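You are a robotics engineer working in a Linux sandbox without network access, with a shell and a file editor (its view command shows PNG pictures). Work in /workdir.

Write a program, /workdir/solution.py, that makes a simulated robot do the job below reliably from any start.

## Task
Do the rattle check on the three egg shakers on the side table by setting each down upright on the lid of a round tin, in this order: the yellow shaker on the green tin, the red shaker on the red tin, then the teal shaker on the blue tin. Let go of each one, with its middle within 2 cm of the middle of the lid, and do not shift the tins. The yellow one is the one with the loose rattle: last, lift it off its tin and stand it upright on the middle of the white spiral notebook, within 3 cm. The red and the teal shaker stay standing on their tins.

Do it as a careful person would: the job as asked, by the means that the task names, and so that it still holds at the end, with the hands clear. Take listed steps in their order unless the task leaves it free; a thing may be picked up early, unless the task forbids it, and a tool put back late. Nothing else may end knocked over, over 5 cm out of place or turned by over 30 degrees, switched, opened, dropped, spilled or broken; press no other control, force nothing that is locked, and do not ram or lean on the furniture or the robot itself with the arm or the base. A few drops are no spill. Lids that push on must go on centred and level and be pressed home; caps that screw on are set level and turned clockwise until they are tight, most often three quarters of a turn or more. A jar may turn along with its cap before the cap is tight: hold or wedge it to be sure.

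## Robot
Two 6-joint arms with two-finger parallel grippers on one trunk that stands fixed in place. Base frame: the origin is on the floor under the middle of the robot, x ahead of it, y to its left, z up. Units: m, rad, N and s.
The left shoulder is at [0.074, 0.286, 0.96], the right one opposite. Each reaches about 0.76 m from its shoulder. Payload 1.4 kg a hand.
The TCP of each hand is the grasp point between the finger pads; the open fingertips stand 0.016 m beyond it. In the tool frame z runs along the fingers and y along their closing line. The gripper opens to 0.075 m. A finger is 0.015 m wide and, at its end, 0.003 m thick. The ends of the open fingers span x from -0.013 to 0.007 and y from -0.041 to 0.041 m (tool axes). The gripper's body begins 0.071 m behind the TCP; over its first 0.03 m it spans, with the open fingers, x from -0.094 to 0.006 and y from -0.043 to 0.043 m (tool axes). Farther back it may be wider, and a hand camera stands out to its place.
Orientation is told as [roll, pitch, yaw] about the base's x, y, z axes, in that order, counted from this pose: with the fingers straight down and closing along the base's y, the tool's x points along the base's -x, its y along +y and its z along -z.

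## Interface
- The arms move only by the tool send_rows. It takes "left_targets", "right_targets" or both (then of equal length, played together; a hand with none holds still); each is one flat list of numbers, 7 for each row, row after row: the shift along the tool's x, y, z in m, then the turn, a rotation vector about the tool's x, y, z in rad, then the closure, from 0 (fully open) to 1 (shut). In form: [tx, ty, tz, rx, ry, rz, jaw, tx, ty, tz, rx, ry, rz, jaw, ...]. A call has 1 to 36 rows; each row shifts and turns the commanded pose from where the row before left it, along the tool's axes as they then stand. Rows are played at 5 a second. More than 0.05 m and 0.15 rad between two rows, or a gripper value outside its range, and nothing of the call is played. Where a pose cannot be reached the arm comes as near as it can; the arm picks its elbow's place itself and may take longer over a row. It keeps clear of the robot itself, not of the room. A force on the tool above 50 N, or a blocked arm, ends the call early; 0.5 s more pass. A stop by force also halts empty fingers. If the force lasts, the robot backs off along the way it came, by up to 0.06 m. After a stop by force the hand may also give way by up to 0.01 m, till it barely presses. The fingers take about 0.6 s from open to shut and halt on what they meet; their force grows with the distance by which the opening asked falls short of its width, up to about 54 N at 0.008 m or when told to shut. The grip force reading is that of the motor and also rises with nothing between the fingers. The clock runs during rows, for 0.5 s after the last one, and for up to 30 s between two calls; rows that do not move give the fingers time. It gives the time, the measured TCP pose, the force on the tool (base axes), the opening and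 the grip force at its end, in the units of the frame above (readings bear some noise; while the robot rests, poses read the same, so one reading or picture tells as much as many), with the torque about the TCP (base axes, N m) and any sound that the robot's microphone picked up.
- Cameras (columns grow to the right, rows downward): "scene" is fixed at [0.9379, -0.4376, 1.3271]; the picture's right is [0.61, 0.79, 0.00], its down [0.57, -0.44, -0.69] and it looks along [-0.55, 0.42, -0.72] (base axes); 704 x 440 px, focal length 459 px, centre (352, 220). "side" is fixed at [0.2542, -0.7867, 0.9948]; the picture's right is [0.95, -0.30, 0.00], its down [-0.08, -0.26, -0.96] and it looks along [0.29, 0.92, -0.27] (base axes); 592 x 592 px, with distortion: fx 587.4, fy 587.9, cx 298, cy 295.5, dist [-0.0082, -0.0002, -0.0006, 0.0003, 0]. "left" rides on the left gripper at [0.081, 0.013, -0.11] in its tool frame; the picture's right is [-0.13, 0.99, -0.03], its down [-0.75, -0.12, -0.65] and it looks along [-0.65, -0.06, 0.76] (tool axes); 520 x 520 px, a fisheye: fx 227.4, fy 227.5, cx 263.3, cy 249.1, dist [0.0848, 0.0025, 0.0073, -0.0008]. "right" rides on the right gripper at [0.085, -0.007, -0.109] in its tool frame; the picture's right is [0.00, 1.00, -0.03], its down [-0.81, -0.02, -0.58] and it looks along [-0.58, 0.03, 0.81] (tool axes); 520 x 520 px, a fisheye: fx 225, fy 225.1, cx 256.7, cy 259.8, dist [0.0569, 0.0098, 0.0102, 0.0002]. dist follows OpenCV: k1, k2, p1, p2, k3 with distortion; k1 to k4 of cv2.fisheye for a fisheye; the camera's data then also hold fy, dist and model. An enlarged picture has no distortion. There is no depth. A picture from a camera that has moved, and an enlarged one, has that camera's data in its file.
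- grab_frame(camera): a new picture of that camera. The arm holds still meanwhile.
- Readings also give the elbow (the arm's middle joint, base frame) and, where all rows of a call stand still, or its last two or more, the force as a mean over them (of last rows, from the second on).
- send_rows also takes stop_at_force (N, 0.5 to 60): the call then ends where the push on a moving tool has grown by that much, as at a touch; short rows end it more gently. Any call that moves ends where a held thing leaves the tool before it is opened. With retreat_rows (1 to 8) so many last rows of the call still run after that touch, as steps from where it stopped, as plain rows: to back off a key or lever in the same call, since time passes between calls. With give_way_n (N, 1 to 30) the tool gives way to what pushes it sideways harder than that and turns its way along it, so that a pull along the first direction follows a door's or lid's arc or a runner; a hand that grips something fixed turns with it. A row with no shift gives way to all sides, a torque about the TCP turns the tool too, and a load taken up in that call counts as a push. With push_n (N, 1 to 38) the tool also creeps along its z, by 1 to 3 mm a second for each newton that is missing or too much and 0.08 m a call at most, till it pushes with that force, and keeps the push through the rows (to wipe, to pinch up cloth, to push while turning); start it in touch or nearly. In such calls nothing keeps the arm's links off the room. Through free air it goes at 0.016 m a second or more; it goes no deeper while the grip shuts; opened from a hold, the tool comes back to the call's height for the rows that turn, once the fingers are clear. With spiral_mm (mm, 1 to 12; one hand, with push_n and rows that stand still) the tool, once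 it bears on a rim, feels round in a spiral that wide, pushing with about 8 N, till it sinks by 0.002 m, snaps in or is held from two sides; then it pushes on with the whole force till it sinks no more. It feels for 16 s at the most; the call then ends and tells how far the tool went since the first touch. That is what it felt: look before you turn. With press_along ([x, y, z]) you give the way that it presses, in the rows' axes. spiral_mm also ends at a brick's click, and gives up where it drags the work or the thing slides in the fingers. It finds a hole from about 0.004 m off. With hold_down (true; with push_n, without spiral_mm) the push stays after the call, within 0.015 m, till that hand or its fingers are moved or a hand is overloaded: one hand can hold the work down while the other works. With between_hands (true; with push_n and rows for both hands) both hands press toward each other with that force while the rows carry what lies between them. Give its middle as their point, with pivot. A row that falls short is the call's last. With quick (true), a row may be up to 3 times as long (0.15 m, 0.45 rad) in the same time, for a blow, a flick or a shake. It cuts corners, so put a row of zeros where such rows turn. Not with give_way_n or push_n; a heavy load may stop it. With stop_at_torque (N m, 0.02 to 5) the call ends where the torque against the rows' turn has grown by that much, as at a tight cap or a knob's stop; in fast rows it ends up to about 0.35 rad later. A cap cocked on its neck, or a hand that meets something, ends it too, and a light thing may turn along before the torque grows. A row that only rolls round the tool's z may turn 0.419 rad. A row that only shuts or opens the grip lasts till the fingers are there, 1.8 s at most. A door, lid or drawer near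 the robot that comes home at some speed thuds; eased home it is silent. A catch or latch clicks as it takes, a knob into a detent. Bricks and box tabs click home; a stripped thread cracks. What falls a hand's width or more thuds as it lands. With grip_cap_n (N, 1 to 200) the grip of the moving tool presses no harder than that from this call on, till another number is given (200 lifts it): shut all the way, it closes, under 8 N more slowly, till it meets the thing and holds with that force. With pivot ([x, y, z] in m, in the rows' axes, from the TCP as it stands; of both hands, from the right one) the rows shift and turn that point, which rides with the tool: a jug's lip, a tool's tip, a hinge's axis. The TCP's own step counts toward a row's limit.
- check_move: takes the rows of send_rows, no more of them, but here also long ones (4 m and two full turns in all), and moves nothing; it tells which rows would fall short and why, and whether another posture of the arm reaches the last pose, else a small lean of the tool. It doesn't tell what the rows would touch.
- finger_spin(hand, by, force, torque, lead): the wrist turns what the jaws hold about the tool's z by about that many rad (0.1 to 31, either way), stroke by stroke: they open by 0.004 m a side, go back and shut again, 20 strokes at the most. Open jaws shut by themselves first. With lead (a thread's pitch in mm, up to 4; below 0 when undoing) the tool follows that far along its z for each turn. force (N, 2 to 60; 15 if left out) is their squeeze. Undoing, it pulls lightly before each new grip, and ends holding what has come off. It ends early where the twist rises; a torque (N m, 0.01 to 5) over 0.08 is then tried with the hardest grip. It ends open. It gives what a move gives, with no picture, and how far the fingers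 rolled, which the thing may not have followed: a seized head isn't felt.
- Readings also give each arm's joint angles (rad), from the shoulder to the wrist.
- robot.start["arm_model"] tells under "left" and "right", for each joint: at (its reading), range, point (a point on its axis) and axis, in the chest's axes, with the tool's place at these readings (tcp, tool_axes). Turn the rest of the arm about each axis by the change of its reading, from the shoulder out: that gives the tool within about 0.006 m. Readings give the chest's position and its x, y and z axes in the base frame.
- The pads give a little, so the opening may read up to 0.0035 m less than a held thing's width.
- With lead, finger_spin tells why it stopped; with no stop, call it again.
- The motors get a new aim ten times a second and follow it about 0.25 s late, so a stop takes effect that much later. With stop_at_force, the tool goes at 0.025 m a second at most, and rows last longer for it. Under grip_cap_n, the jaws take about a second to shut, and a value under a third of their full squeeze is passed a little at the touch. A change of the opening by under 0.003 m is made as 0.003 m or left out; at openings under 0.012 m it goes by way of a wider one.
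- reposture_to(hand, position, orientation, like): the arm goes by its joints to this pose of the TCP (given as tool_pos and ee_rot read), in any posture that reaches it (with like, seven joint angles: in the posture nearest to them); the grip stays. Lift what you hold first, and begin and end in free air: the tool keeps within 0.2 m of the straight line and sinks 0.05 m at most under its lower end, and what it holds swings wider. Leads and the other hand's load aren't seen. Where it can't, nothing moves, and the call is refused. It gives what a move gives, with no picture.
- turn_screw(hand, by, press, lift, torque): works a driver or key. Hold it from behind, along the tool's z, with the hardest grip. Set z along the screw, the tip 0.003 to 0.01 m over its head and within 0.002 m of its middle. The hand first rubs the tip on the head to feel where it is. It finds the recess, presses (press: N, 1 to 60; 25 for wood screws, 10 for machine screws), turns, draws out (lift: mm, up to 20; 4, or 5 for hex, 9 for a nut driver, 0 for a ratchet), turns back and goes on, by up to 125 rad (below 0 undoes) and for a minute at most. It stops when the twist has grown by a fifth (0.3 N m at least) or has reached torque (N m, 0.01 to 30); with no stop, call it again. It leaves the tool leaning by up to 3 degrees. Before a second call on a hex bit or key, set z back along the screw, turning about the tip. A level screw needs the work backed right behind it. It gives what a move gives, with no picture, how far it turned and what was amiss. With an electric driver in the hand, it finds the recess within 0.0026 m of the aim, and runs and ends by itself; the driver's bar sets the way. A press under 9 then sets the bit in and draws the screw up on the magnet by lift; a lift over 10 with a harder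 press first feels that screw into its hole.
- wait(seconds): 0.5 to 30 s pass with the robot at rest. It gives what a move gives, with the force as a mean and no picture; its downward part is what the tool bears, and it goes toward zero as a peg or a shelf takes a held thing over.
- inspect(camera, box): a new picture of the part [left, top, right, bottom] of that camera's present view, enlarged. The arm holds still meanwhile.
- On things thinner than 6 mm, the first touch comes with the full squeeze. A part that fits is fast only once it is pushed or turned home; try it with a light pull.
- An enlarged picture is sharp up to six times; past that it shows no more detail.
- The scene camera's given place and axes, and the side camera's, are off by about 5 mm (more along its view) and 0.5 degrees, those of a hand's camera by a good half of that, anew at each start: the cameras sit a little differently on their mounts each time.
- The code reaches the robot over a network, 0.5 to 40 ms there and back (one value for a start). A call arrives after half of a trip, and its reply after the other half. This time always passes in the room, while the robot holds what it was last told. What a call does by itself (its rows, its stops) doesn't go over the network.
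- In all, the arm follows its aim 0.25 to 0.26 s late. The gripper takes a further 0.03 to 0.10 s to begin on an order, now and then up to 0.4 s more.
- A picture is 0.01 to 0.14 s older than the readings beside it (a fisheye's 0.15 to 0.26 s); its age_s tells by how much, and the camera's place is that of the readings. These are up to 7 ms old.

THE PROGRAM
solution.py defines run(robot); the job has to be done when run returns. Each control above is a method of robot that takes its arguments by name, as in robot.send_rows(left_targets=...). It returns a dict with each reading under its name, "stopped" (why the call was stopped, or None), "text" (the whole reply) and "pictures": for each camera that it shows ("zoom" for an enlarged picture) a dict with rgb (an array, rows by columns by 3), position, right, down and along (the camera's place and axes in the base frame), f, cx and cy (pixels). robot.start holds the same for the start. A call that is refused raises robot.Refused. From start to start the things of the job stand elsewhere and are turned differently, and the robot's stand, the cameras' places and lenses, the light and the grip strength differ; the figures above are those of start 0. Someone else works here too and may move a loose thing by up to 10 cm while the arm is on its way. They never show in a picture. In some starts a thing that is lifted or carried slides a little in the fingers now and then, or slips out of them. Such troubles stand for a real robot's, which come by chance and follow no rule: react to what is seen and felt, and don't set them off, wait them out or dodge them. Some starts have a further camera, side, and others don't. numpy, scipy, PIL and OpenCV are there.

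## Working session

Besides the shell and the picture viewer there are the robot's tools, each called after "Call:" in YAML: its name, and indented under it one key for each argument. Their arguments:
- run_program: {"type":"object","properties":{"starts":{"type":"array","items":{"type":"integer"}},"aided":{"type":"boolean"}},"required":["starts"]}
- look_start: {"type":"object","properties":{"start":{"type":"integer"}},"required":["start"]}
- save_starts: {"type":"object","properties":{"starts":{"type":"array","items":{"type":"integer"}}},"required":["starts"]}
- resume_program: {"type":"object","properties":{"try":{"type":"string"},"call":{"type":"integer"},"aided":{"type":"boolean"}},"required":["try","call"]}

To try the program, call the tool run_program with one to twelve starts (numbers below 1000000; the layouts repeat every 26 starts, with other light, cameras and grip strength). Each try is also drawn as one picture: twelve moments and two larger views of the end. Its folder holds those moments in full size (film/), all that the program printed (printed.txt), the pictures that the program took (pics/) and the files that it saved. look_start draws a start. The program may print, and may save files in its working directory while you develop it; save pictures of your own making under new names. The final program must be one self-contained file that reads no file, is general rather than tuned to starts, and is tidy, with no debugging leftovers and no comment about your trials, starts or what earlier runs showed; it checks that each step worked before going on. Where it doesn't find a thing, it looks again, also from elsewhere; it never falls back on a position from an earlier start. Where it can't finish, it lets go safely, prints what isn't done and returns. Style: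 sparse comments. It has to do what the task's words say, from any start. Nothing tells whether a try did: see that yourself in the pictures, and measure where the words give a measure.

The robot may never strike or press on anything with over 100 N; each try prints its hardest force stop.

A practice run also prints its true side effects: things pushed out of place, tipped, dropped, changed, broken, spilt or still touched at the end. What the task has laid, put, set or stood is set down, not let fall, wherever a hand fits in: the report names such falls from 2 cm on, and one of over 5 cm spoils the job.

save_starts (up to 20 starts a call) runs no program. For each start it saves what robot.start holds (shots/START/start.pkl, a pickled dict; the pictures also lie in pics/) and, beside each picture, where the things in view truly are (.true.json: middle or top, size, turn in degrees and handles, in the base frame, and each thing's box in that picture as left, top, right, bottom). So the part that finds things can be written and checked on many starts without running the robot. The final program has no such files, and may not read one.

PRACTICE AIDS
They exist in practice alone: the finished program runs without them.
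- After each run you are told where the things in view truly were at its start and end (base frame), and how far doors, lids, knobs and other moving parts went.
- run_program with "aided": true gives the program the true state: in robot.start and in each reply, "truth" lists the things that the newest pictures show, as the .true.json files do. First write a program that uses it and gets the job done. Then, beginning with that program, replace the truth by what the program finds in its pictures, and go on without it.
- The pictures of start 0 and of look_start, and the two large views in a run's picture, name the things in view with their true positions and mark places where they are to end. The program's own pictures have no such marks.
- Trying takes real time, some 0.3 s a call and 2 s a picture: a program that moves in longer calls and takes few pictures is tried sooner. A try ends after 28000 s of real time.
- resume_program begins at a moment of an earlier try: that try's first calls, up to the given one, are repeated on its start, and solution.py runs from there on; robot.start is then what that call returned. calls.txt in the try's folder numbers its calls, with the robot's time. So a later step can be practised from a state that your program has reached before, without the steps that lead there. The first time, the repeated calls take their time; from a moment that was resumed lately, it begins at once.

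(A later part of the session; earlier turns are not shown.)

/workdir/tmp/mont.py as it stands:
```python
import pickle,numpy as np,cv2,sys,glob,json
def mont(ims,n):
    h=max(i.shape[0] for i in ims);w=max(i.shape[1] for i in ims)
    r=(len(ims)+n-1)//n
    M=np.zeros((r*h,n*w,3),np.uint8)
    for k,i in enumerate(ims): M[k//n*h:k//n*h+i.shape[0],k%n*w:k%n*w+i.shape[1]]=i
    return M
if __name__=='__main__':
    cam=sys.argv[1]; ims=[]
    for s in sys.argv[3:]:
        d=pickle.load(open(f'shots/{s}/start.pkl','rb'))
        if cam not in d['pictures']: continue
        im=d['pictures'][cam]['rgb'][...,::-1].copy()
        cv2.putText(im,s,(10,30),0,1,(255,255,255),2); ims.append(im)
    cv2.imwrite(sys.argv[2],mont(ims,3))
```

```bash
cd /workdir; python3 tmp/mont.py scene tmp/a.png $(for s in 16 17 18 19 20 21 22 23 24 25 26 32 35; do [ -d shots/$s ] && echo $s; done)
cat > tmp/truth.py <<'E'
import json,pickle,glob,os
def starts(): return sorted(int(s) for s in os.listdir('shots') if os.path.exists(f'shots/{s}/start.pkl'))
def load(s): return pickle.load(open(f'shots/{s}/start.pkl','rb'))
def truth(s):
    T={}
    for f in sorted(glob.glob(f'shots/{s}/pics/*.true.json'),key=lambda f:'scene' not in f):
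        for t in json.load(open(f))['things']: T[(t['name'],tuple(t.get('centre',t.get('top',[0]))))]=t
    return list(T.values())
E
python3 -c "
import sys; sys.path.insert(0,'tmp')
from truth import *
for s in starts():
    d=load(s)
    if s<6: continue
    print(s,d['left_tool_pos'],d['right_tool_pos'],d['pictures']['scene']['position'],d['pictures']['scene']['f'],'side' in d['pictures'])
    print('   ',' '.join(t['name'][:5]+str(t.get('centre',t))+(str(t['yaw']) if 'note' in t['name'] else '') for t in truth(s)))
"
```

```text
6 [0.3315, 0.0285, 0.858] [0.4325, -0.3147, 0.8846] [0.4004 0.1953 2.288 ] 604.4 True
    egg s[0.307, -0.097, 0.637] flux [0.409, -0.107, 0.619] egg s[0.297, -0.334, 0.637] tip c[0.361, -0.226, 0.619] egg s[0.523, 0.071, 0.637] fader[0.495, -0.16, 0.619] spira[0.339, 0.089, 0.614]-96.0 earbu[0.496, -0.377, 0.615] booth[0.313, -0.61, 0.75] booth[0.23, -0.442, 0.629] booth[0.221, -0.443, 0.617]
7 [0.3134, 0.1106, 0.9362] [0.3885, -0.1628, 0.9166] [ 0.919  -0.2761  1.347 ] 476.7 True
    egg s[0.528, -0.088, 0.636] flux [0.593, 0.006, 0.619] egg s[0.611, -0.186, 0.636] tip c[0.694, -0.093, 0.619] egg s[0.569, 0.196, 0.636] fader[0.677, 0.111, 0.619] spira[0.44, 0.063, 0.614]-38.0
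8 [0.3443, 0.1933, 0.8562] [0.3514, -0.1738, 0.8368] [ 0.3331 -0.7575  1.562 ] 604.4 True
    egg s[0.464, -0.104, 0.587] flux [0.564, 0.021, 0.571] egg s[0.559, -0.145, 0.587] tip c[0.665, -0.046, 0.571] egg s[0.53, 0.159, 0.587] fader[0.688, 0.085, 0.571] spira[0.385, 0.052, 0.566]-43.0 booth[0.689, -0.222, 0.585] booth[0.695, -0.213, 0.578]
10 [0.3845, 0.0892, 0.8303] [0.3556, -0.2308, 0.885] [ 0.4647 -0.7322  1.1858] 531.2 True
    egg s[0.509, -0.133, 0.622] flux [0.616, -0.065, 0.604] egg s[0.604, -0.308, 0.622] tip c[0.678, -0.144, 0.604] egg s[0.564, 0.111, 0.622] fader[0.697, -0.014, 0.604] spira[0.427, -0.005, 0.599]-44.0
11 [0.3704, 0.1436, 0.9196] [0.367, -0.1389, 0.8923] [ 0.885  -0.2559  1.3915] 486.1 True
    egg s[0.493, -0.092, 0.642] flux [0.557, 0.008, 0.624] egg s[0.561, -0.165, 0.642] tip c[0.679, -0.098, 0.624] egg s[0.542, 0.202, 0.642] fader[0.645, 0.105, 0.624] spira[0.397, 0.068, 0.619]-42.0 booth[0.702, -0.229, 0.64]
12 [0.3462, 0.1899, 0.9467] [0.3663, -0.1438, 0.9159] [ 0.9123 -0.2924  1.3822] 579.5 True
    egg s[0.461, -0.094, 0.653] flux [0.545, 0.001, 0.635] egg s[0.6, -0.204, 0.653] tip c[0.686, 0.017, 0.635] egg s[0.563, 0.195, 0.653] fader[0.658, 0.091, 0.635] spira[0.391, 0.089, 0.63]-51.0
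13 [0.3651, 0.152, 0.9418] [0.3496, -0.1826, 0.939] [ 0.5163 -0.8689  1.5276] 604.4 True
    egg s[0.446, -0.101, 0.668] flux [0.504, -0.032, 0.65] egg s[0.604, -0.192, 0.668] tip c[0.65, -0.049, 0.65] egg s[0.537, 0.18, 0.668] fader[0.612, 0.072, 0.65] spira[0.387, 0.074, 0.644]-40.0
14 [0.4251, 0.1731, 0.8064] [0.3669, -0.1468, 0.8149] [ 0.5641 -0.8317  1.5078] 604.4 True
    egg s[0.487, -0.036, 0.598] flux [0.565, 0.031, 0.581] egg s[0.654, -0.177, 0.598] tip c[0.621, -0.081, 0.581] egg s[0.501, 0.173, 0.598] fader[0.687, 0.086, 0.581] spira[0.402, 0.056, 0.576]-43.0 booth[0.726, -0.209, 0.597] phone[0.339, 0.432, 0.451]
15 [0.327, 0.0696, 0.8767] [0.3913, -0.2796, 0.9292] [ 1.0306 -0.3171  1.3426] 458.3 True
    egg s[0.571, -0.168, 0.648] flux [0.65, -0.093, 0.63] egg s[0.675, -0.302, 0.648] tip c[0.724, -0.204, 0.63] egg s[0.597, 0.135, 0.648] fader[0.71, 0.014, 0.63] spira[0.466, 0.027, 0.625]-44.0
16 [0.3747, 0.1287, 0.812] [0.4341, -0.2116, 0.8571] [ 0.1462 -0.5748  1.1473] 604.4 True
    egg s[0.477, -0.1, 0.57] flux [0.534, -0.022, 0.554] egg s[0.581, -0.206, 0.57] tip c[0.661, -0.09, 0.554] egg s[0.496, 0.157, 0.57] fader[0.641, 0.074, 0.554] spira[0.369, 0.065, 0.549]-42.0 booth[0.691, -0.216, 0.568] booth[0.697, -0.208, 0.56]
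17 [0.3418, 0.1991, 0.8737] [0.3945, -0.1555, 0.7999] [ 0.4979 -0.8626  1.4142] 604.4 True
    egg s[0.49, -0.058, 0.585] flux [0.54, 0.0, 0.569] egg s[0.583, -0.09, 0.585] tip c[0.681, -0.04, 0.569] egg s[0.512, 0.195, 0.585] fader[0.65, 0.069, 0.569] spira[0.389, 0.088, 0.564]-37.0
18 [0.0857, 0.6472, 0.8054] [0.3777, -0.4064, 0.5373] [-0.4432  0.9173  1.3316] 604.4 True
    egg s[0.078, 0.545, 0.562] flux [0.13, 0.636, 0.546] egg s[0.18, 0.483, 0.562] tip c[0.272, 0.52, 0.546] egg s[0.131, 0.775, 0.562] fader[0.262, 0.694, 0.546] spira[0.009, 0.692, 0.541]-41.0 earbu[0.422, 0.538, 0.542]
19 [0.3267, 0.2234, 0.9251] [0.3536, -0.4911, 0.8981] [ 0.2406 -0.2555  1.6625] 381.9 True
    egg s[0.505, -0.076, 0.638] flux [0.555, 0.1, 0.62] egg s[0.67, -0.111, 0.638] tip c[0.681, 0.03, 0.62] egg s[0.524, 0.235, 0.638] fader[0.664, 0.172, 0.62] spira[0.374, 0.135, 0.615]-43.0
20 [0.3753, 0.1164, 0.8229] [0.3618, -0.2786, 0.8303] [ 0.8543 -0.4071  1.2635] 483.9 True
    egg s[0.455, -0.178, 0.576] flux [0.532, -0.129, 0.56] egg s[0.538, -0.262, 0.576] tip c[0.633, -0.194, 0.56] egg s[0.54, 0.067, 0.576] fader[0.629, -0.028, 0.56] spira[0.404, -0.034, 0.555]-49.0 booth[0.679, -0.361, 0.575] phone[0.413, 0.325, 0.434]
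21 [0.3774, 0.1173, 0.8848] [0.4172, -0.1708, 0.8671] [ 0.779  -0.337   1.4039] 483.6 True
    egg s[0.46, -0.107, 0.648] flux [0.554, -0.026, 0.629] egg s[0.566, -0.193, 0.648] tip c[0.656, -0.118, 0.629] egg s[0.559, 0.188, 0.648] fader[0.661, 0.089, 0.629] spira[0.408, 0.064, 0.624]-47.0 booth[0.709, -0.295, 0.646]
22 [0.3704, 0.142, 0.892] [0.3338, -0.2102, 0.8367] [0.1485 0.4337 1.2601] 604.4 True
    egg s[0.448, -0.115, 0.586] flux [0.581, -0.033, 0.57] egg s[0.575, -0.242, 0.586] tip c[0.593, -0.138, 0.57] egg s[0.523, 0.12, 0.586] fader[0.668, -0.002, 0.57] spira[0.403, 0.028, 0.565]-51.0 booth[0.665, -0.322, 0.568]
23 [0.4015, 0.1579, 0.9017] [0.3266, -0.2199, 0.9369] [ 0.9614 -0.4034  1.409 ] 478.8 True
    egg s[0.574, -0.133, 0.641] flux [0.643, -0.104, 0.623] egg s[0.69, -0.323, 0.641] tip c[0.738, -0.133, 0.623] egg s[0.601, 0.082, 0.641] fader[0.705, 0.029, 0.623] spira[0.439, -0.023, 0.618]122.0
24 [0.3327, 0.0356, 0.8697] [0.3972, -0.3104, 0.8749] [ 0.0294 -0.5041  1.2633] 604.4 True
    egg s[0.453, -0.216, 0.58] flux [0.566, -0.096, 0.564] egg s[0.563, -0.276, 0.58] tip c[0.667, -0.174, 0.564] egg s[0.525, 0.041, 0.58] fader[0.642, -0.046, 0.564] spira[0.375, -0.036, 0.559]-46.0 booth[0.623, -0.441, 0.573] booth[0.617, -0.447, 0.563]
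25 [0.3478, 0.1884, 0.9168] [0.3251, -0.0764, 0.9119] [ 0.4457 -0.4755  1.3051] 537.1 True
    egg s[0.465, 0.012, 0.637] flux [0.513, 0.091, 0.619] egg s[0.544, -0.083, 0.637] tip c[0.643, 0.01, 0.619] egg s[0.49, 0.301, 0.637] fader[0.597, 0.204, 0.619] spira[0.362, 0.154, 0.614]-42.0
26 [0.3206, 0.0936, 0.9346] [0.3775, -0.2885, 0.9347] [ 0.9679 -0.4228  1.3116] 470.9 True
    egg s[0.517, -0.203, 0.654] flux [0.596, -0.127, 0.636] egg s[0.604, -0.293, 0.654] tip c[0.688, -0.215, 0.636] egg s[0.585, 0.084, 0.654] fader[0.684, -0.016, 0.636] spira[0.441, -0.042, 0.631]-43.0
27 [0.3613, 0.1643, 0.8498] [0.3655, -0.1514, 0.8096] [0.5817 0.0807 1.4733] 495.7 True
    egg s[0.44, -0.065, 0.594] flux [0.509, 0.004, 0.577] egg s[0.514, -0.132, 0.594] tip c[0.603, -0.065, 0.577] egg s[0.5, 0.206, 0.594] fader[0.598, 0.117, 0.577] spira[0.37, 0.089, 0.572]-44.0 booth[0.673, -0.209, 0.593]
28 [0.3818, 0.2285, 0.9399] [0.3777, -0.1138, 0.9063] [ 0.8273 -0.1706  1.3989] 473.9 True
    egg s[0.451, -0.043, 0.63] flux [0.531, 0.037, 0.612] egg s[0.56, -0.129, 0.63] tip c[0.649, -0.04, 0.612] egg s[0.512, 0.244, 0.63] fader[0.614, 0.143, 0.612] spira[0.388, 0.109, 0.607]-39.0 booth[0.716, -0.186, 0.629]
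29 [0.3367, 0.2081, 0.9536] [0.3795, -0.1054, 0.9008] [ 0.879  -0.2114  1.3668] 503.2 True
    egg s[0.446, -0.037, 0.657] flux [0.543, 0.066, 0.639] egg s[0.529, -0.113, 0.657] tip c[0.646, -0.035, 0.639] egg s[0.526, 0.266, 0.657] fader[0.625, 0.162, 0.639] spira[0.371, 0.133, 0.633]-46.0 booth[0.726, -0.211, 0.655]
30 [0.4108, 0.3107, 0.9269] [0.2716, -0.0335, 0.9674] [ 0.2916 -0.8708  1.383 ] 604.4 True
    egg s[0.438, 0.053, 0.655] flux [0.498, 0.131, 0.637] egg s[0.554, -0.12, 0.655] tip c[0.584, 0.016, 0.637] egg s[0.497, 0.297, 0.655] fader[0.638, 0.206, 0.637] spira[0.34, 0.181, 0.632]-36.0
31 [0.351, 0.1828, 0.87] [0.4032, -0.1827, 0.8007] [ 0.4804 -1.1815  1.6551] 604.4 True
    egg s[0.478, -0.082, 0.588] flux [0.561, -0.023, 0.572] egg s[0.574, -0.16, 0.588] tip c[0.649, -0.073, 0.572] egg s[0.523, 0.176, 0.588] fader[0.626, 0.086, 0.572] spira[0.408, 0.047, 0.567]-40.0 booth[0.764, -0.221, 0.587]
32 [0.3297, 0.0453, 0.9164] [0.3662, -0.3343, 0.9349] [ 0.3391 -0.1398  1.5654] 424.9 True
    egg s[0.307, -0.097, 0.637] flux [0.409, -0.107, 0.619] egg s[0.297, -0.334, 0.637] tip c[0.361, -0.226, 0.619] egg s[0.523, 0.071, 0.637] fader[0.495, -0.16, 0.619] spira[0.339, 0.089, 0.614]-96.0 booth[0.314, -0.597, 0.751] booth[0.228, -0.408, 0.63] earbu[0.496, -0.377, 0.615] booth[0.22, -0.41, 0.617]
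33 [0.3827, 0.1796, 0.9262] [0.3524, -0.1805, 0.8862] [ 0.4814 -0.559   1.2942] 532.0 True
    egg s[0.528, -0.088, 0.636] flux [0.593, 0.006, 0.619] egg s[0.611, -0.186, 0.636] tip c[0.694, -0.093, 0.619] egg s[0.569, 0.196, 0.636] fader[0.677, 0.111, 0.619] spira[0.44, 0.063, 0.614]-38.0
34 [0.3742, 0.1268, 0.831] [0.3675, -0.1343, 0.8718] [ 0.2184 -0.6176  1.6539] 604.4 True
    egg s[0.464, -0.104, 0.587] flux [0.564, 0.021, 0.571] egg s[0.559, -0.145, 0.587] tip c[0.665, -0.046, 0.571] egg s[0.529, 0.159, 0.587] fader[0.688, 0.085, 0.571] spira[0.385, 0.052, 0.566]-43.0 booth[0.689, -0.222, 0.585]
```

View /workdir/tmp/a.png

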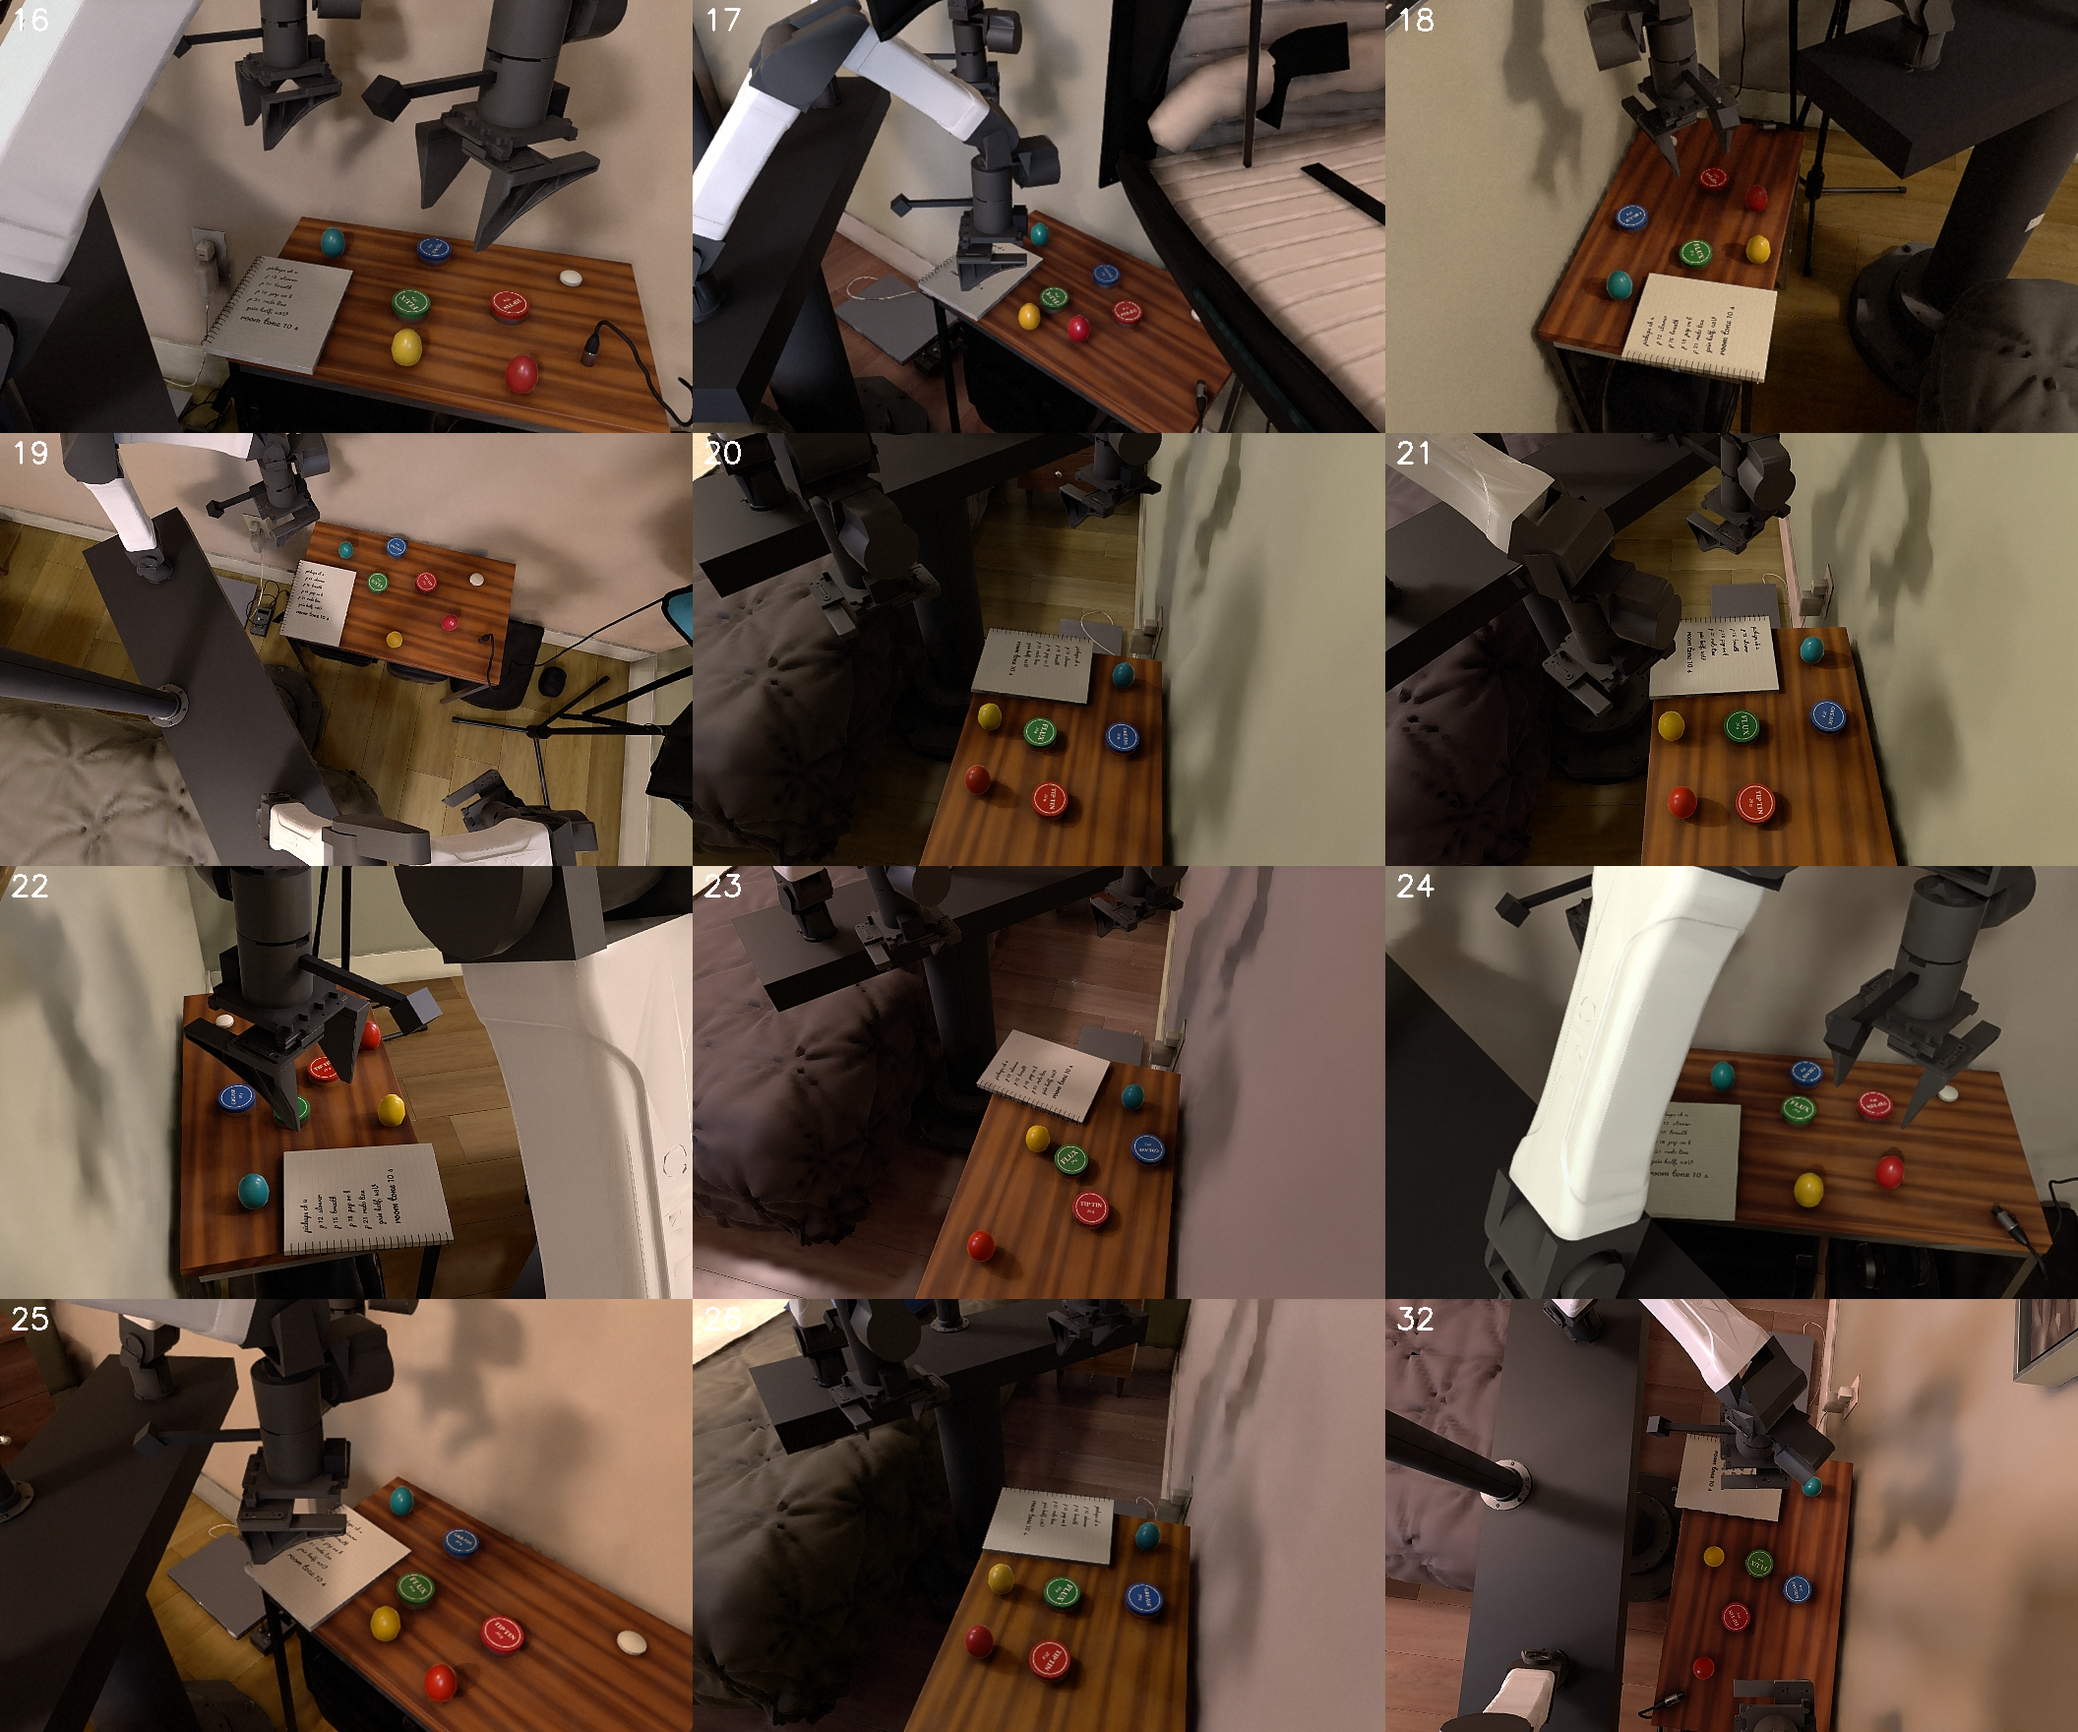

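```bash
cd /workdir; cat > solution.py <<'E'
import numpy as np, pickle
def run(robot):
    print(robot.start.keys())
    r=robot.inspect(camera='side',box=[325,365,425,465]); print(r['text']); print({k:(v if k!='rgb' else v.shape) for k,v in r['pictures']['zoom'].items()}, r.keys(), r['pictures'].keys())
    r=robot.inspect(camera='side',box=[70,0,370,240])
    print({k:(v if k!='rgb' else v.shape) for k,v in r['pictures']['zoom'].items()})
    r=robot.inspect(camera='scene',box=[280,190,500,410])
    print({k:(v if k!='rgb' else v.shape) for k,v in r['pictures']['zoom'].items()})
    r=robot.inspect(camera='right',box=[160,120,420,380])
    print({k:(v if k!='rgb' else v.shape) for k,v in r['pictures']['zoom'].items()})
    r=robot.grab_frame(camera='right'); print(r['text'],r.keys())
    r=robot.check_move(right_targets=[-0.4,0,0.2,0,0,0,0]); print(r)
    r=robot.send_rows(right_targets=[0,0,0.01,0,0,0.14,0]*11); print(r['text'],r.keys(),r['pictures'].keys())
    r=robot.inspect(camera='side',box=[70,0,400,330])
    r=robot.send_rows(right_targets=[0,0,0.0,0,0,-0.14,1]*11); print(r['text'],r.keys(),r['pictures'].keys())
    r=robot.inspect(camera='side',box=[70,0,400,330])
    r=robot.grab_frame(camera='right')
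    print(r.get('truth'))
E
```

```text
(no output)
```

Call:
run_program:
  starts: [0]
  aided: true

```text
start 0: the program ran to its end; ended at 6 s after 11 calls; force stops 0; side effects: none; picture: runs/003_start0/film.png
truly, at the start (base frame, m): egg shaker middle [0.517, -0.203, 0.654], turned -44.0 degrees; flux tin middle [0.596, -0.127, 0.636], turned -66.0 degrees; egg shaker middle [0.604, -0.293, 0.654], turned -35.0 degrees; tip cleaner tin middle [0.688, -0.215, 0.636], turned -67.0 degrees; egg shaker middle [0.585, 0.084, 0.654], turned -47.0 degrees; fader grease tin middle [0.684, -0.016, 0.636], turned -35.0 degrees; spiral notebook middle [0.441, -0.042, 0.631], turned -43.0 degrees
truly, at the end (base frame, m): egg shaker middle [0.517, -0.203, 0.654], turned -44.0 degrees; flux tin middle [0.596, -0.127, 0.636], turned -66.0 degrees; egg shaker middle [0.604, -0.293, 0.654], turned -35.0 degrees; tip cleaner tin middle [0.688, -0.215, 0.636], turned -67.0 degrees; egg shaker middle [0.585, 0.084, 0.654], turned -47.0 degrees; fader grease tin middle [0.684, -0.016, 0.636], turned -35.0 degrees; spiral notebook middle [0.441, -0.042, 0.631], turned -43.0 degrees
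orce', 'right_ft_torque', 'right_gripper_width', 'right_gripper_force', 'right_joint angles', 'right_elbow', "right joints allow a turn about the tool's z of", 'chest position', 'chest axes', 'truth', 'pictures']) dict_keys([])
time: 5.6
left_tool_pos: [0.2705, 0.0418, 0.9464]
left_ee_rot: [0.002, -0.007, -0.004]
left_wrist_force: [0.4, -0.1, -0.3]
left_ft_torque: [0.03, -0.01, -0.02]
left_gripper_width: 0.075
left_gripper_force: 0.1
left_joint angles: [0.796, 0.349, 0.0, 1.545, 1.244, 1.578, 0.792]
left_elbow: [0.137, 0.2207, 1.2081]
right_tool_pos: [0.349, -0.2453, 0.826]
right_ee_rot: [0.005, 0.002, -0.01]
right_wrist_force: [-0.3, -0.4, -1.0]
right_ft_torque: [0.05, 0.05, -0.08]
right_gripper_width: 0.0
right_gripper_force: 40.6
right_joint angles: [0.159, 0.41, 0.0, 1.97, 0.763, 1.564, 0.169]
right_elbow: [0.1841, -0.2799, 1.2019]
right joints allow a turn about the tool's z of: [1.92, -2.269]
chest position: [0.0, -0.0001, 0.9599]
chest axes: [[1.0, 0.0, 0.0], [0.0, 1.0, 0.0], [0.0, 0.0, 1.0]] dict_keys(['stopped', 'text', 'time', 'left_tool_pos', 'left_ee_rot', 'left_wrist_force', 'left_ft_torque', 'left_gripper_width', 'left_gripper_force', 'left_joint angles', 'left_elbow', 'right_tool_pos', 'right_ee_rot', 'right_wrist_force', 'right_ft_torque', 'right_gripper_width', 'right_gripper_force', 'right_joint angles', 'right_elbow', "right joints allow a turn about the tool's z of", 'chest position', 'chest axes', 'truth', 'pictures']) dict_keys([])
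[{'name': 'egg shaker', 'centre': [0.517, -0.203, 0.654], 'size': [0.047, 0.047, 0.059], 'yaw': -44.0, 'tilt': 0, 'foot_top_z': [0.624, 0.684]}, {'name': 'flux tin', 'centre': [0.596, -0.127, 0.636], 'size': [0.064, 0.064, 0.023], 'yaw': -66.0, 'tilt': 0, 'foot_top_z': [0.624, 0.648]}, {'name': 'egg shaker', 'centre': [0.604, -0.293, 0.654], 'size': [0.047, 0.047, 0.059], 'yaw': -35.0, 'tilt': 0, 'foot_top_z': [0.624, 0.684]}, {'name': 'tip cleaner tin', 'centre': [0.688, -0.215, 0.636], 'size': [0.064, 0.064, 0.023], 'yaw': -67.0, 'tilt': 0, 'foot_top_z': [0.624, 0.648]}, {'name': 'egg shaker', 'centre': [0.585, 0.084, 0.654], 'size': [0.047, 0.047, 0.059], 'yaw': -47.0, 'tilt': 0, 'foot_top_z': [0.624, 0.684]}, {'name': 'fader grease tin', 'centre': [0.684, -0.016, 0.636], 'size': [0.064, 0.064, 0.023], 'yaw': -35.0, 'tilt': 0, 'foot_top_z': [0.624, 0.648]}, {'name': 'spiral notebook', 'centre': [0.441, -0.042, 0.631], 'size': [0.178, 0.242, 0.013], 'yaw': -43.0, 'tilt': 0, 'foot_top_z': [0.624, 0.637]}]
```

```bash
cd /workdir; ls runs/003_start0 runs/003_start0/*/; cat runs/003_start0/calls.txt | cut -c1-200; grep -v -E "^(left_|right_|chest)" runs/003_start0/printed.txt | cut -c1-900 | head -30
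cat > tmp/m.py <<'E'
import sys,cv2,numpy as np
sys.path.insert(0,'/workdir/tmp')
from mont import mont
# m.py out ncols height files
out,n,h=sys.argv[1],int(sys.argv[2]),int(sys.argv[3]); ims=[]
for f in sys.argv[4:]:
    im=cv2.imread(f); im=cv2.resize(im,(int(im.shape[1]*h/im.shape[0]),h),interpolation=cv2.INTER_AREA if h<im.shape[0] else cv2.INTER_CUBIC)
    cv2.putText(im,f.split('/')[-1][:-4],(5,15),0,0.5,(0,255,255),1); ims.append(im)
cv2.imwrite(out,mont(ims,n))
E
python3 tmp/m.py tmp/a.png 3 600 $(ls runs/003_start0/pics/*.png | grep -v 000_)
```

```text
runs/003_start0:
calls.txt
film
film.png
pics
printed.txt
solution.py

runs/003_start0/film/:
00_0s.png
01_0s.png
02_0s.png
03_6s.png
04_6s.png
05_6s.png
06_6s.png
07_6s.png
08_6s.png
09_6s.png
10_6s.png
11_6s.png

runs/003_start0/pics/:
000_left.json
000_left.png
000_right.json
000_right.png
000_scene.json
000_scene.png
000_side.json
000_side.png
001_zoom.json
001_zoom.png
002_zoom.json
002_zoom.png
003_zoom.json
003_zoom.png
004_zoom.json
004_zoom.png
005_right.json
005_right.png
008_zoom.json
008_zoom.png
011_zoom.json
011_zoom.png
012_right.json
012_right.png
1 0.0 s inspect
2 0.1 s inspect
3 0.1 s inspect
4 0.1 s inspect
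5 0.1 s grab_frame
6 0.1 s check_move
7 2.8 s send_rows
8 2.9 s inspect
9 5.6 s send_rows
10 5.6 s inspect
11 5.6 s grab_frame
dict_keys(['stopped', 'text', 'time', 'left_tool_pos', 'left_ee_rot', 'left_wrist_force', 'left_ft_torque', 'left_gripper_width', 'left_gripper_force', 'left_joint angles', 'left_elbow', 'right_tool_pos', 'right_ee_rot', 'right_wrist_force', 'right_ft_torque', 'right_gripper_width', 'right_gripper_force', 'right_joint angles', 'right_elbow', 'chest position', 'chest axes', 'truth', 'pictures', 'arm_model'])
5.91 times; it has an f, cx and cy of its own
{'position': array([ 0.2542, -0.7867,  0.9948]), 'right': array([ 0.9544, -0.2986,  0.    ]), 'down': array([-0.0816, -0.2608, -0.9619]), 'along': array([ 0.2872,  0.9181, -0.2733]), 'f': 3472.1, 'cx': -159.8, 'cy': -410.8, 'age_s': 0.021, 'rgb': (592, 592, 3)} dict_keys(['stopped', 'text', '5.91 times; it has an f, cx and cy of its own', 'truth', 'pictures']) dict_keys(['zoom'])
{'position': array([ 0.2542, -0.7867,  0.9948]), 'right': array([ 0.9544, -0.2986,  0.    ]), 'down': array([-0.0816, -0.2608, -0.9619]), 'along': array([ 0.2872,  0.9181, -0.2733]), 'f': 1155.8, 'cx': 450.1, 'cy': 589.0, 'age_s': 0.041, 'rgb': (592, 592, 3)}
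{'position': array([ 0.9379, -0.4376,  1.3271]), 'right': array([0.6089, 0.7932, 0.    ]), 'down': array([ 0.571 , -0.4383, -0.6942]), 'along': array([-0.5507,  0.4227, -0.7198]), 'f': 918.0, 'cx': 276.0, 'cy': 60.0, 'age_s': 0.02, 'rgb': (440, 704, 3)}
{'position': array([ 0.2665, -0.2526,  1.0437]), 'right': array([-6.000e-04,  9.994e-01,  3.580e-02]), 'down': array([ 0.817 , -0.0202,  0.5763]), 'along': array([ 0.5766,  0.0296, -0.8165]), 'f': 344.8, 'cx': 181.7, 'cy': 283.8, 'age_s': 0.192, 'rgb': (520, 520, 3)}
taken dict_keys(['stopped', 'text', 'taken', 'truth', 'pictures'])
{'stopped': None, 'text': 'right hand would fall short: row 1 (row 1: joint 4 at its end (1 is at the shoulder); short by 0.241 m and 0.0 rad; no clear posture reaches the last pose from here)', 'right hand would fall short': 'row 1 (row 1: joint 4 at its end (1 is at the shoulder); short by 0.241 m and 0.0 rad; no clear posture reaches the last pose from here)', 'truth': [{'name': 'egg shaker', 'centre': [0.517, -0.203, 0.654], 'size': [0.047, 0.047, 0.059], 'yaw': -44.0, 'tilt': 0, 'foot_top_z': [0.624, 0.684]}, {'name': 'flux tin', 'centre': [0.596, -0.127, 0.636], 'size': [0.064, 0.064, 0.023], 'yaw': -66.0, 'tilt': 0, 'foot_top_z': [0.624, 0.648]}, {'name': 'egg shaker', 'centre': [0.604, -0.293, 0.654], 'size': [0.047, 0.047, 0.059], 'yaw': -35.0, 'tilt': 0, 'foot_top_z': [0.624, 0.684]}, {'name': 'tip cleaner tin', 'centre': [0.688, -0.215, 0.636], 'size': [0.064, 0.064, 0.023], '
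time: 2.8
right joints allow a turn about the tool's z of: [0.349, -3.84]
time: 5.6
right joints allow a turn about the tool's z of: [1.92, -2.269]
[{'name': 'egg shaker', 'centre': [0.517, -0.203, 0.654], 'size': [0.047, 0.047, 0.059], 'yaw': -44.0, 'tilt': 0, 'foot_top_z': [0.624, 0.684]}, {'name': 'flux tin', 'centre': [0.596, -0.127, 0.636], 'size': [0.064, 0.064, 0.023], 'yaw': -66.0, 'tilt': 0, 'foot_top_z': [0.624, 0.648]}, {'name': 'egg shaker', 'centre': [0.604, -0.293, 0.654], 'size': [0.047, 0.047, 0.059], 'yaw': -35.0, 'tilt': 0, 'foot_top_z': [0.624, 0.684]}, {'name': 'tip cleaner tin', 'centre': [0.688, -0.215, 0.636], 'size': [0.064, 0.064, 0.023], 'yaw': -67.0, 'tilt': 0, 'foot_top_z': [0.624, 0.648]}, {'name': 'egg shaker', 'centre': [0.585, 0.084, 0.654], 'size': [0.047, 0.047, 0.059], 'yaw': -47.0, 'tilt': 0, 'foot_top_z': [0.624, 0.684]}, {'name': 'fader grease tin', 'centre': [0.684, -0.016, 0.636], 'size': [0.064, 0.064, 0.023], 'yaw': -35.0, 'tilt': 0, 'foot_top_z': [0.624, 0.648]}, {'name': 'spiral notebook',
```

View /workdir/tmp/a.png

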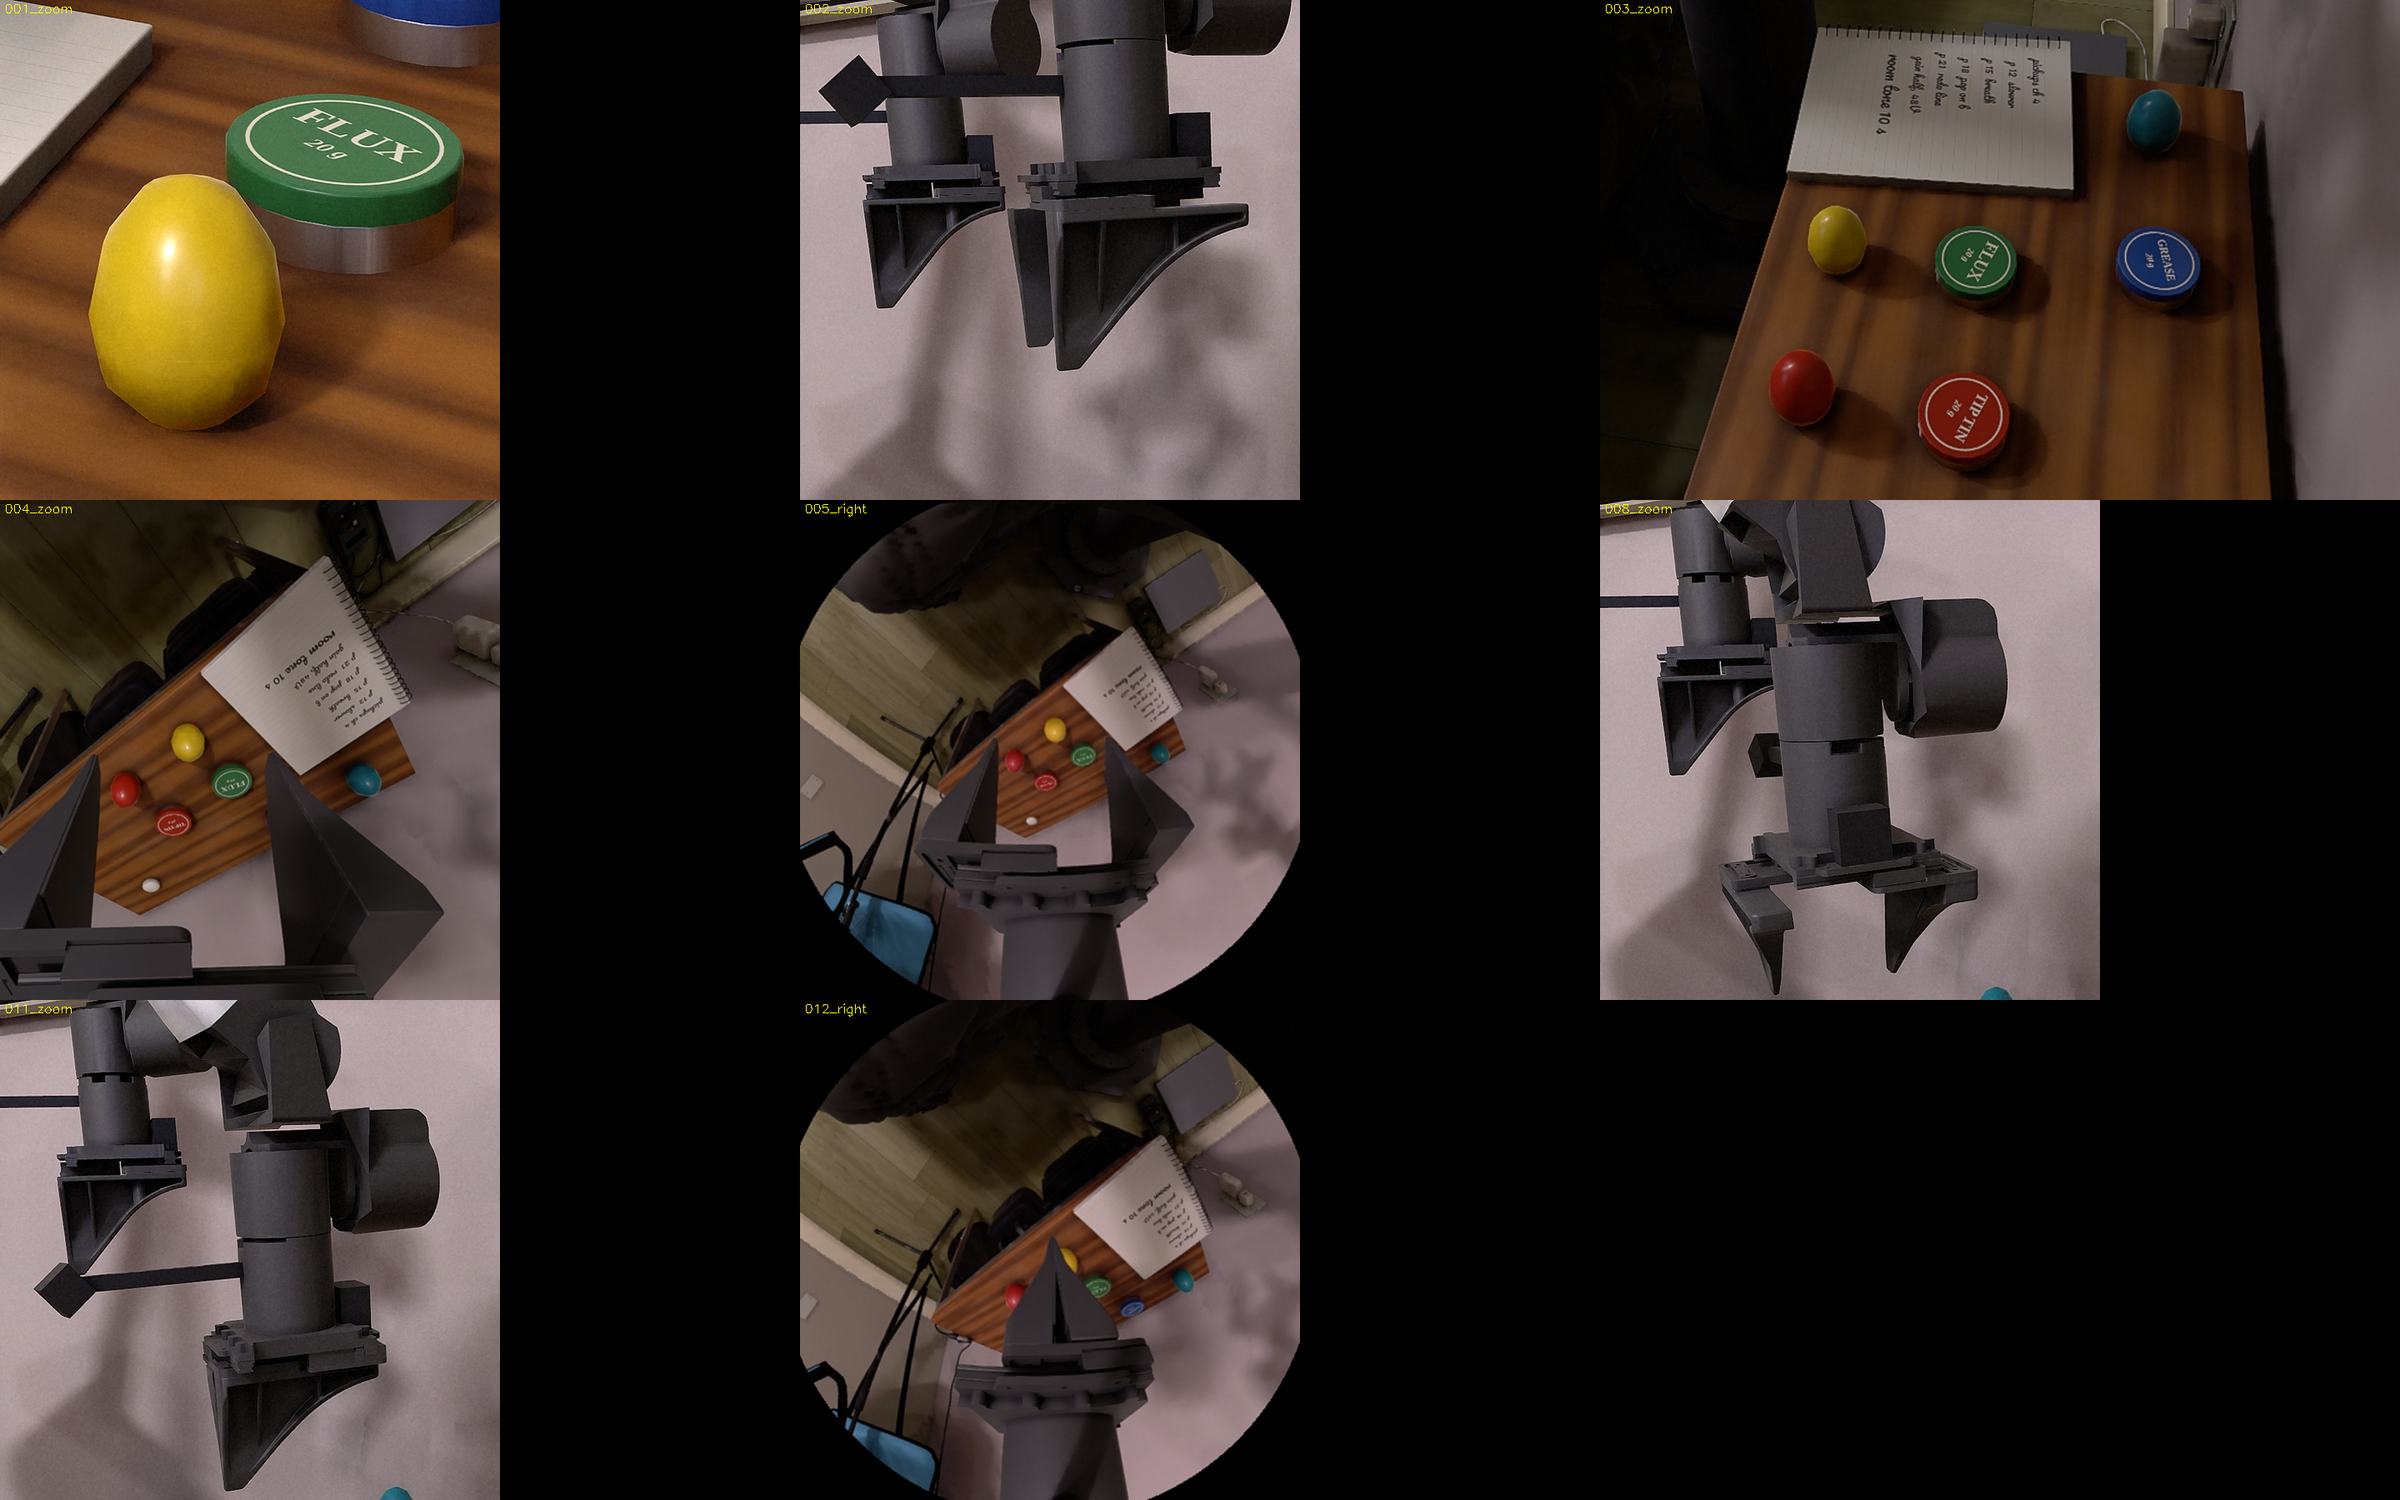

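```bash
cd /workdir; cat > tmp/prof.py <<'E'
import cv2,numpy as np,json
from scipy.optimize import least_squares
im=cv2.imread('runs/003_start0/pics/001_zoom.png'); c=json.load(open('runs/003_start0/pics/001_zoom.json'))
f=cv2.GaussianBlur(im,(0,0),1).astype(float)
m=((f[...,1]/(f[...,2]+1)>0.60)&(f[...,0]/(f[...,2]+1)<0.3)&(f[...,1]<f[...,2])|((f[...,2]>150)&(f[...,1]>110))).astype(np.uint8)
m[:200]=0;m[:,:100]=0
m=cv2.morphologyEx(m,cv2.MORPH_OPEN,np.ones((5,5)))
cs,_=cv2.findContours(m,cv2.RETR_EXTERNAL,cv2.CHAIN_APPROX_NONE); cc=max(cs,key=len)
P=cc[:,0].astype(float)
R=np.array([c['right'],c['down'],c['along']]); C=np.array(c['position'])
def proj(X):
    Y=(X-C)@R.T; return Y[:,:2]/Y[:,2:]*c['f']+[c['cx'],c['cy']]
a=np.linspace(0,2*np.pi,90,endpoint=False)
def hull(p):
    pr=p[2:].reshape(-1,2).copy(); pr[0,1]=0
    X=np.concatenate([np.c_[p[0]+r*np.cos(a),p[1]+r*np.sin(a),np.full(90,0.6245+z)] for r,z in pr])
    return cv2.convexHull(proj(X).astype(np.float32))
def res(p):
    h=hull(p); return np.array([cv2.pointPolygonTest(h,tuple(q),True) for q in P[::2]])
p0=np.r_[0.517,-0.203,np.array([[0.011,0],[0.019,0.008],[0.0233,0.024],[0.021,0.04],[0.014,0.053],[0.004,0.059]]).ravel()]
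s=least_squares(lambda x:res(np.r_[x,p0[2:]]),p0[:2],diff_step=1e-4,loss='soft_l1'); p0[:2]=s.x
s=least_squares(lambda x:res(x-1),p0+1,diff_step=2e-5,loss='cauchy'); p=s.x-1
print(p[:2],p[2:].reshape(-1,2).round(4),np.median(abs(s.fun)))
cv2.polylines(im,[hull(p).round().astype(int)],True,(255,0,0),1); 
cv2.imwrite('tmp/a.png',cv2.resize(im[180:540,60:400],None,fx=2.5,fy=2.5))
E
python3 tmp/prof.py
```

```text
[ 0.51917609 -0.1986527 ] [[ 0.0139 -0.0059]
 [ 0.0197  0.0058]
 [ 0.0232  0.0204]
 [ 0.0207  0.0389]
 [ 0.0113  0.0537]
 [ 0.0057  0.0561]] 1.0062967587036247
```

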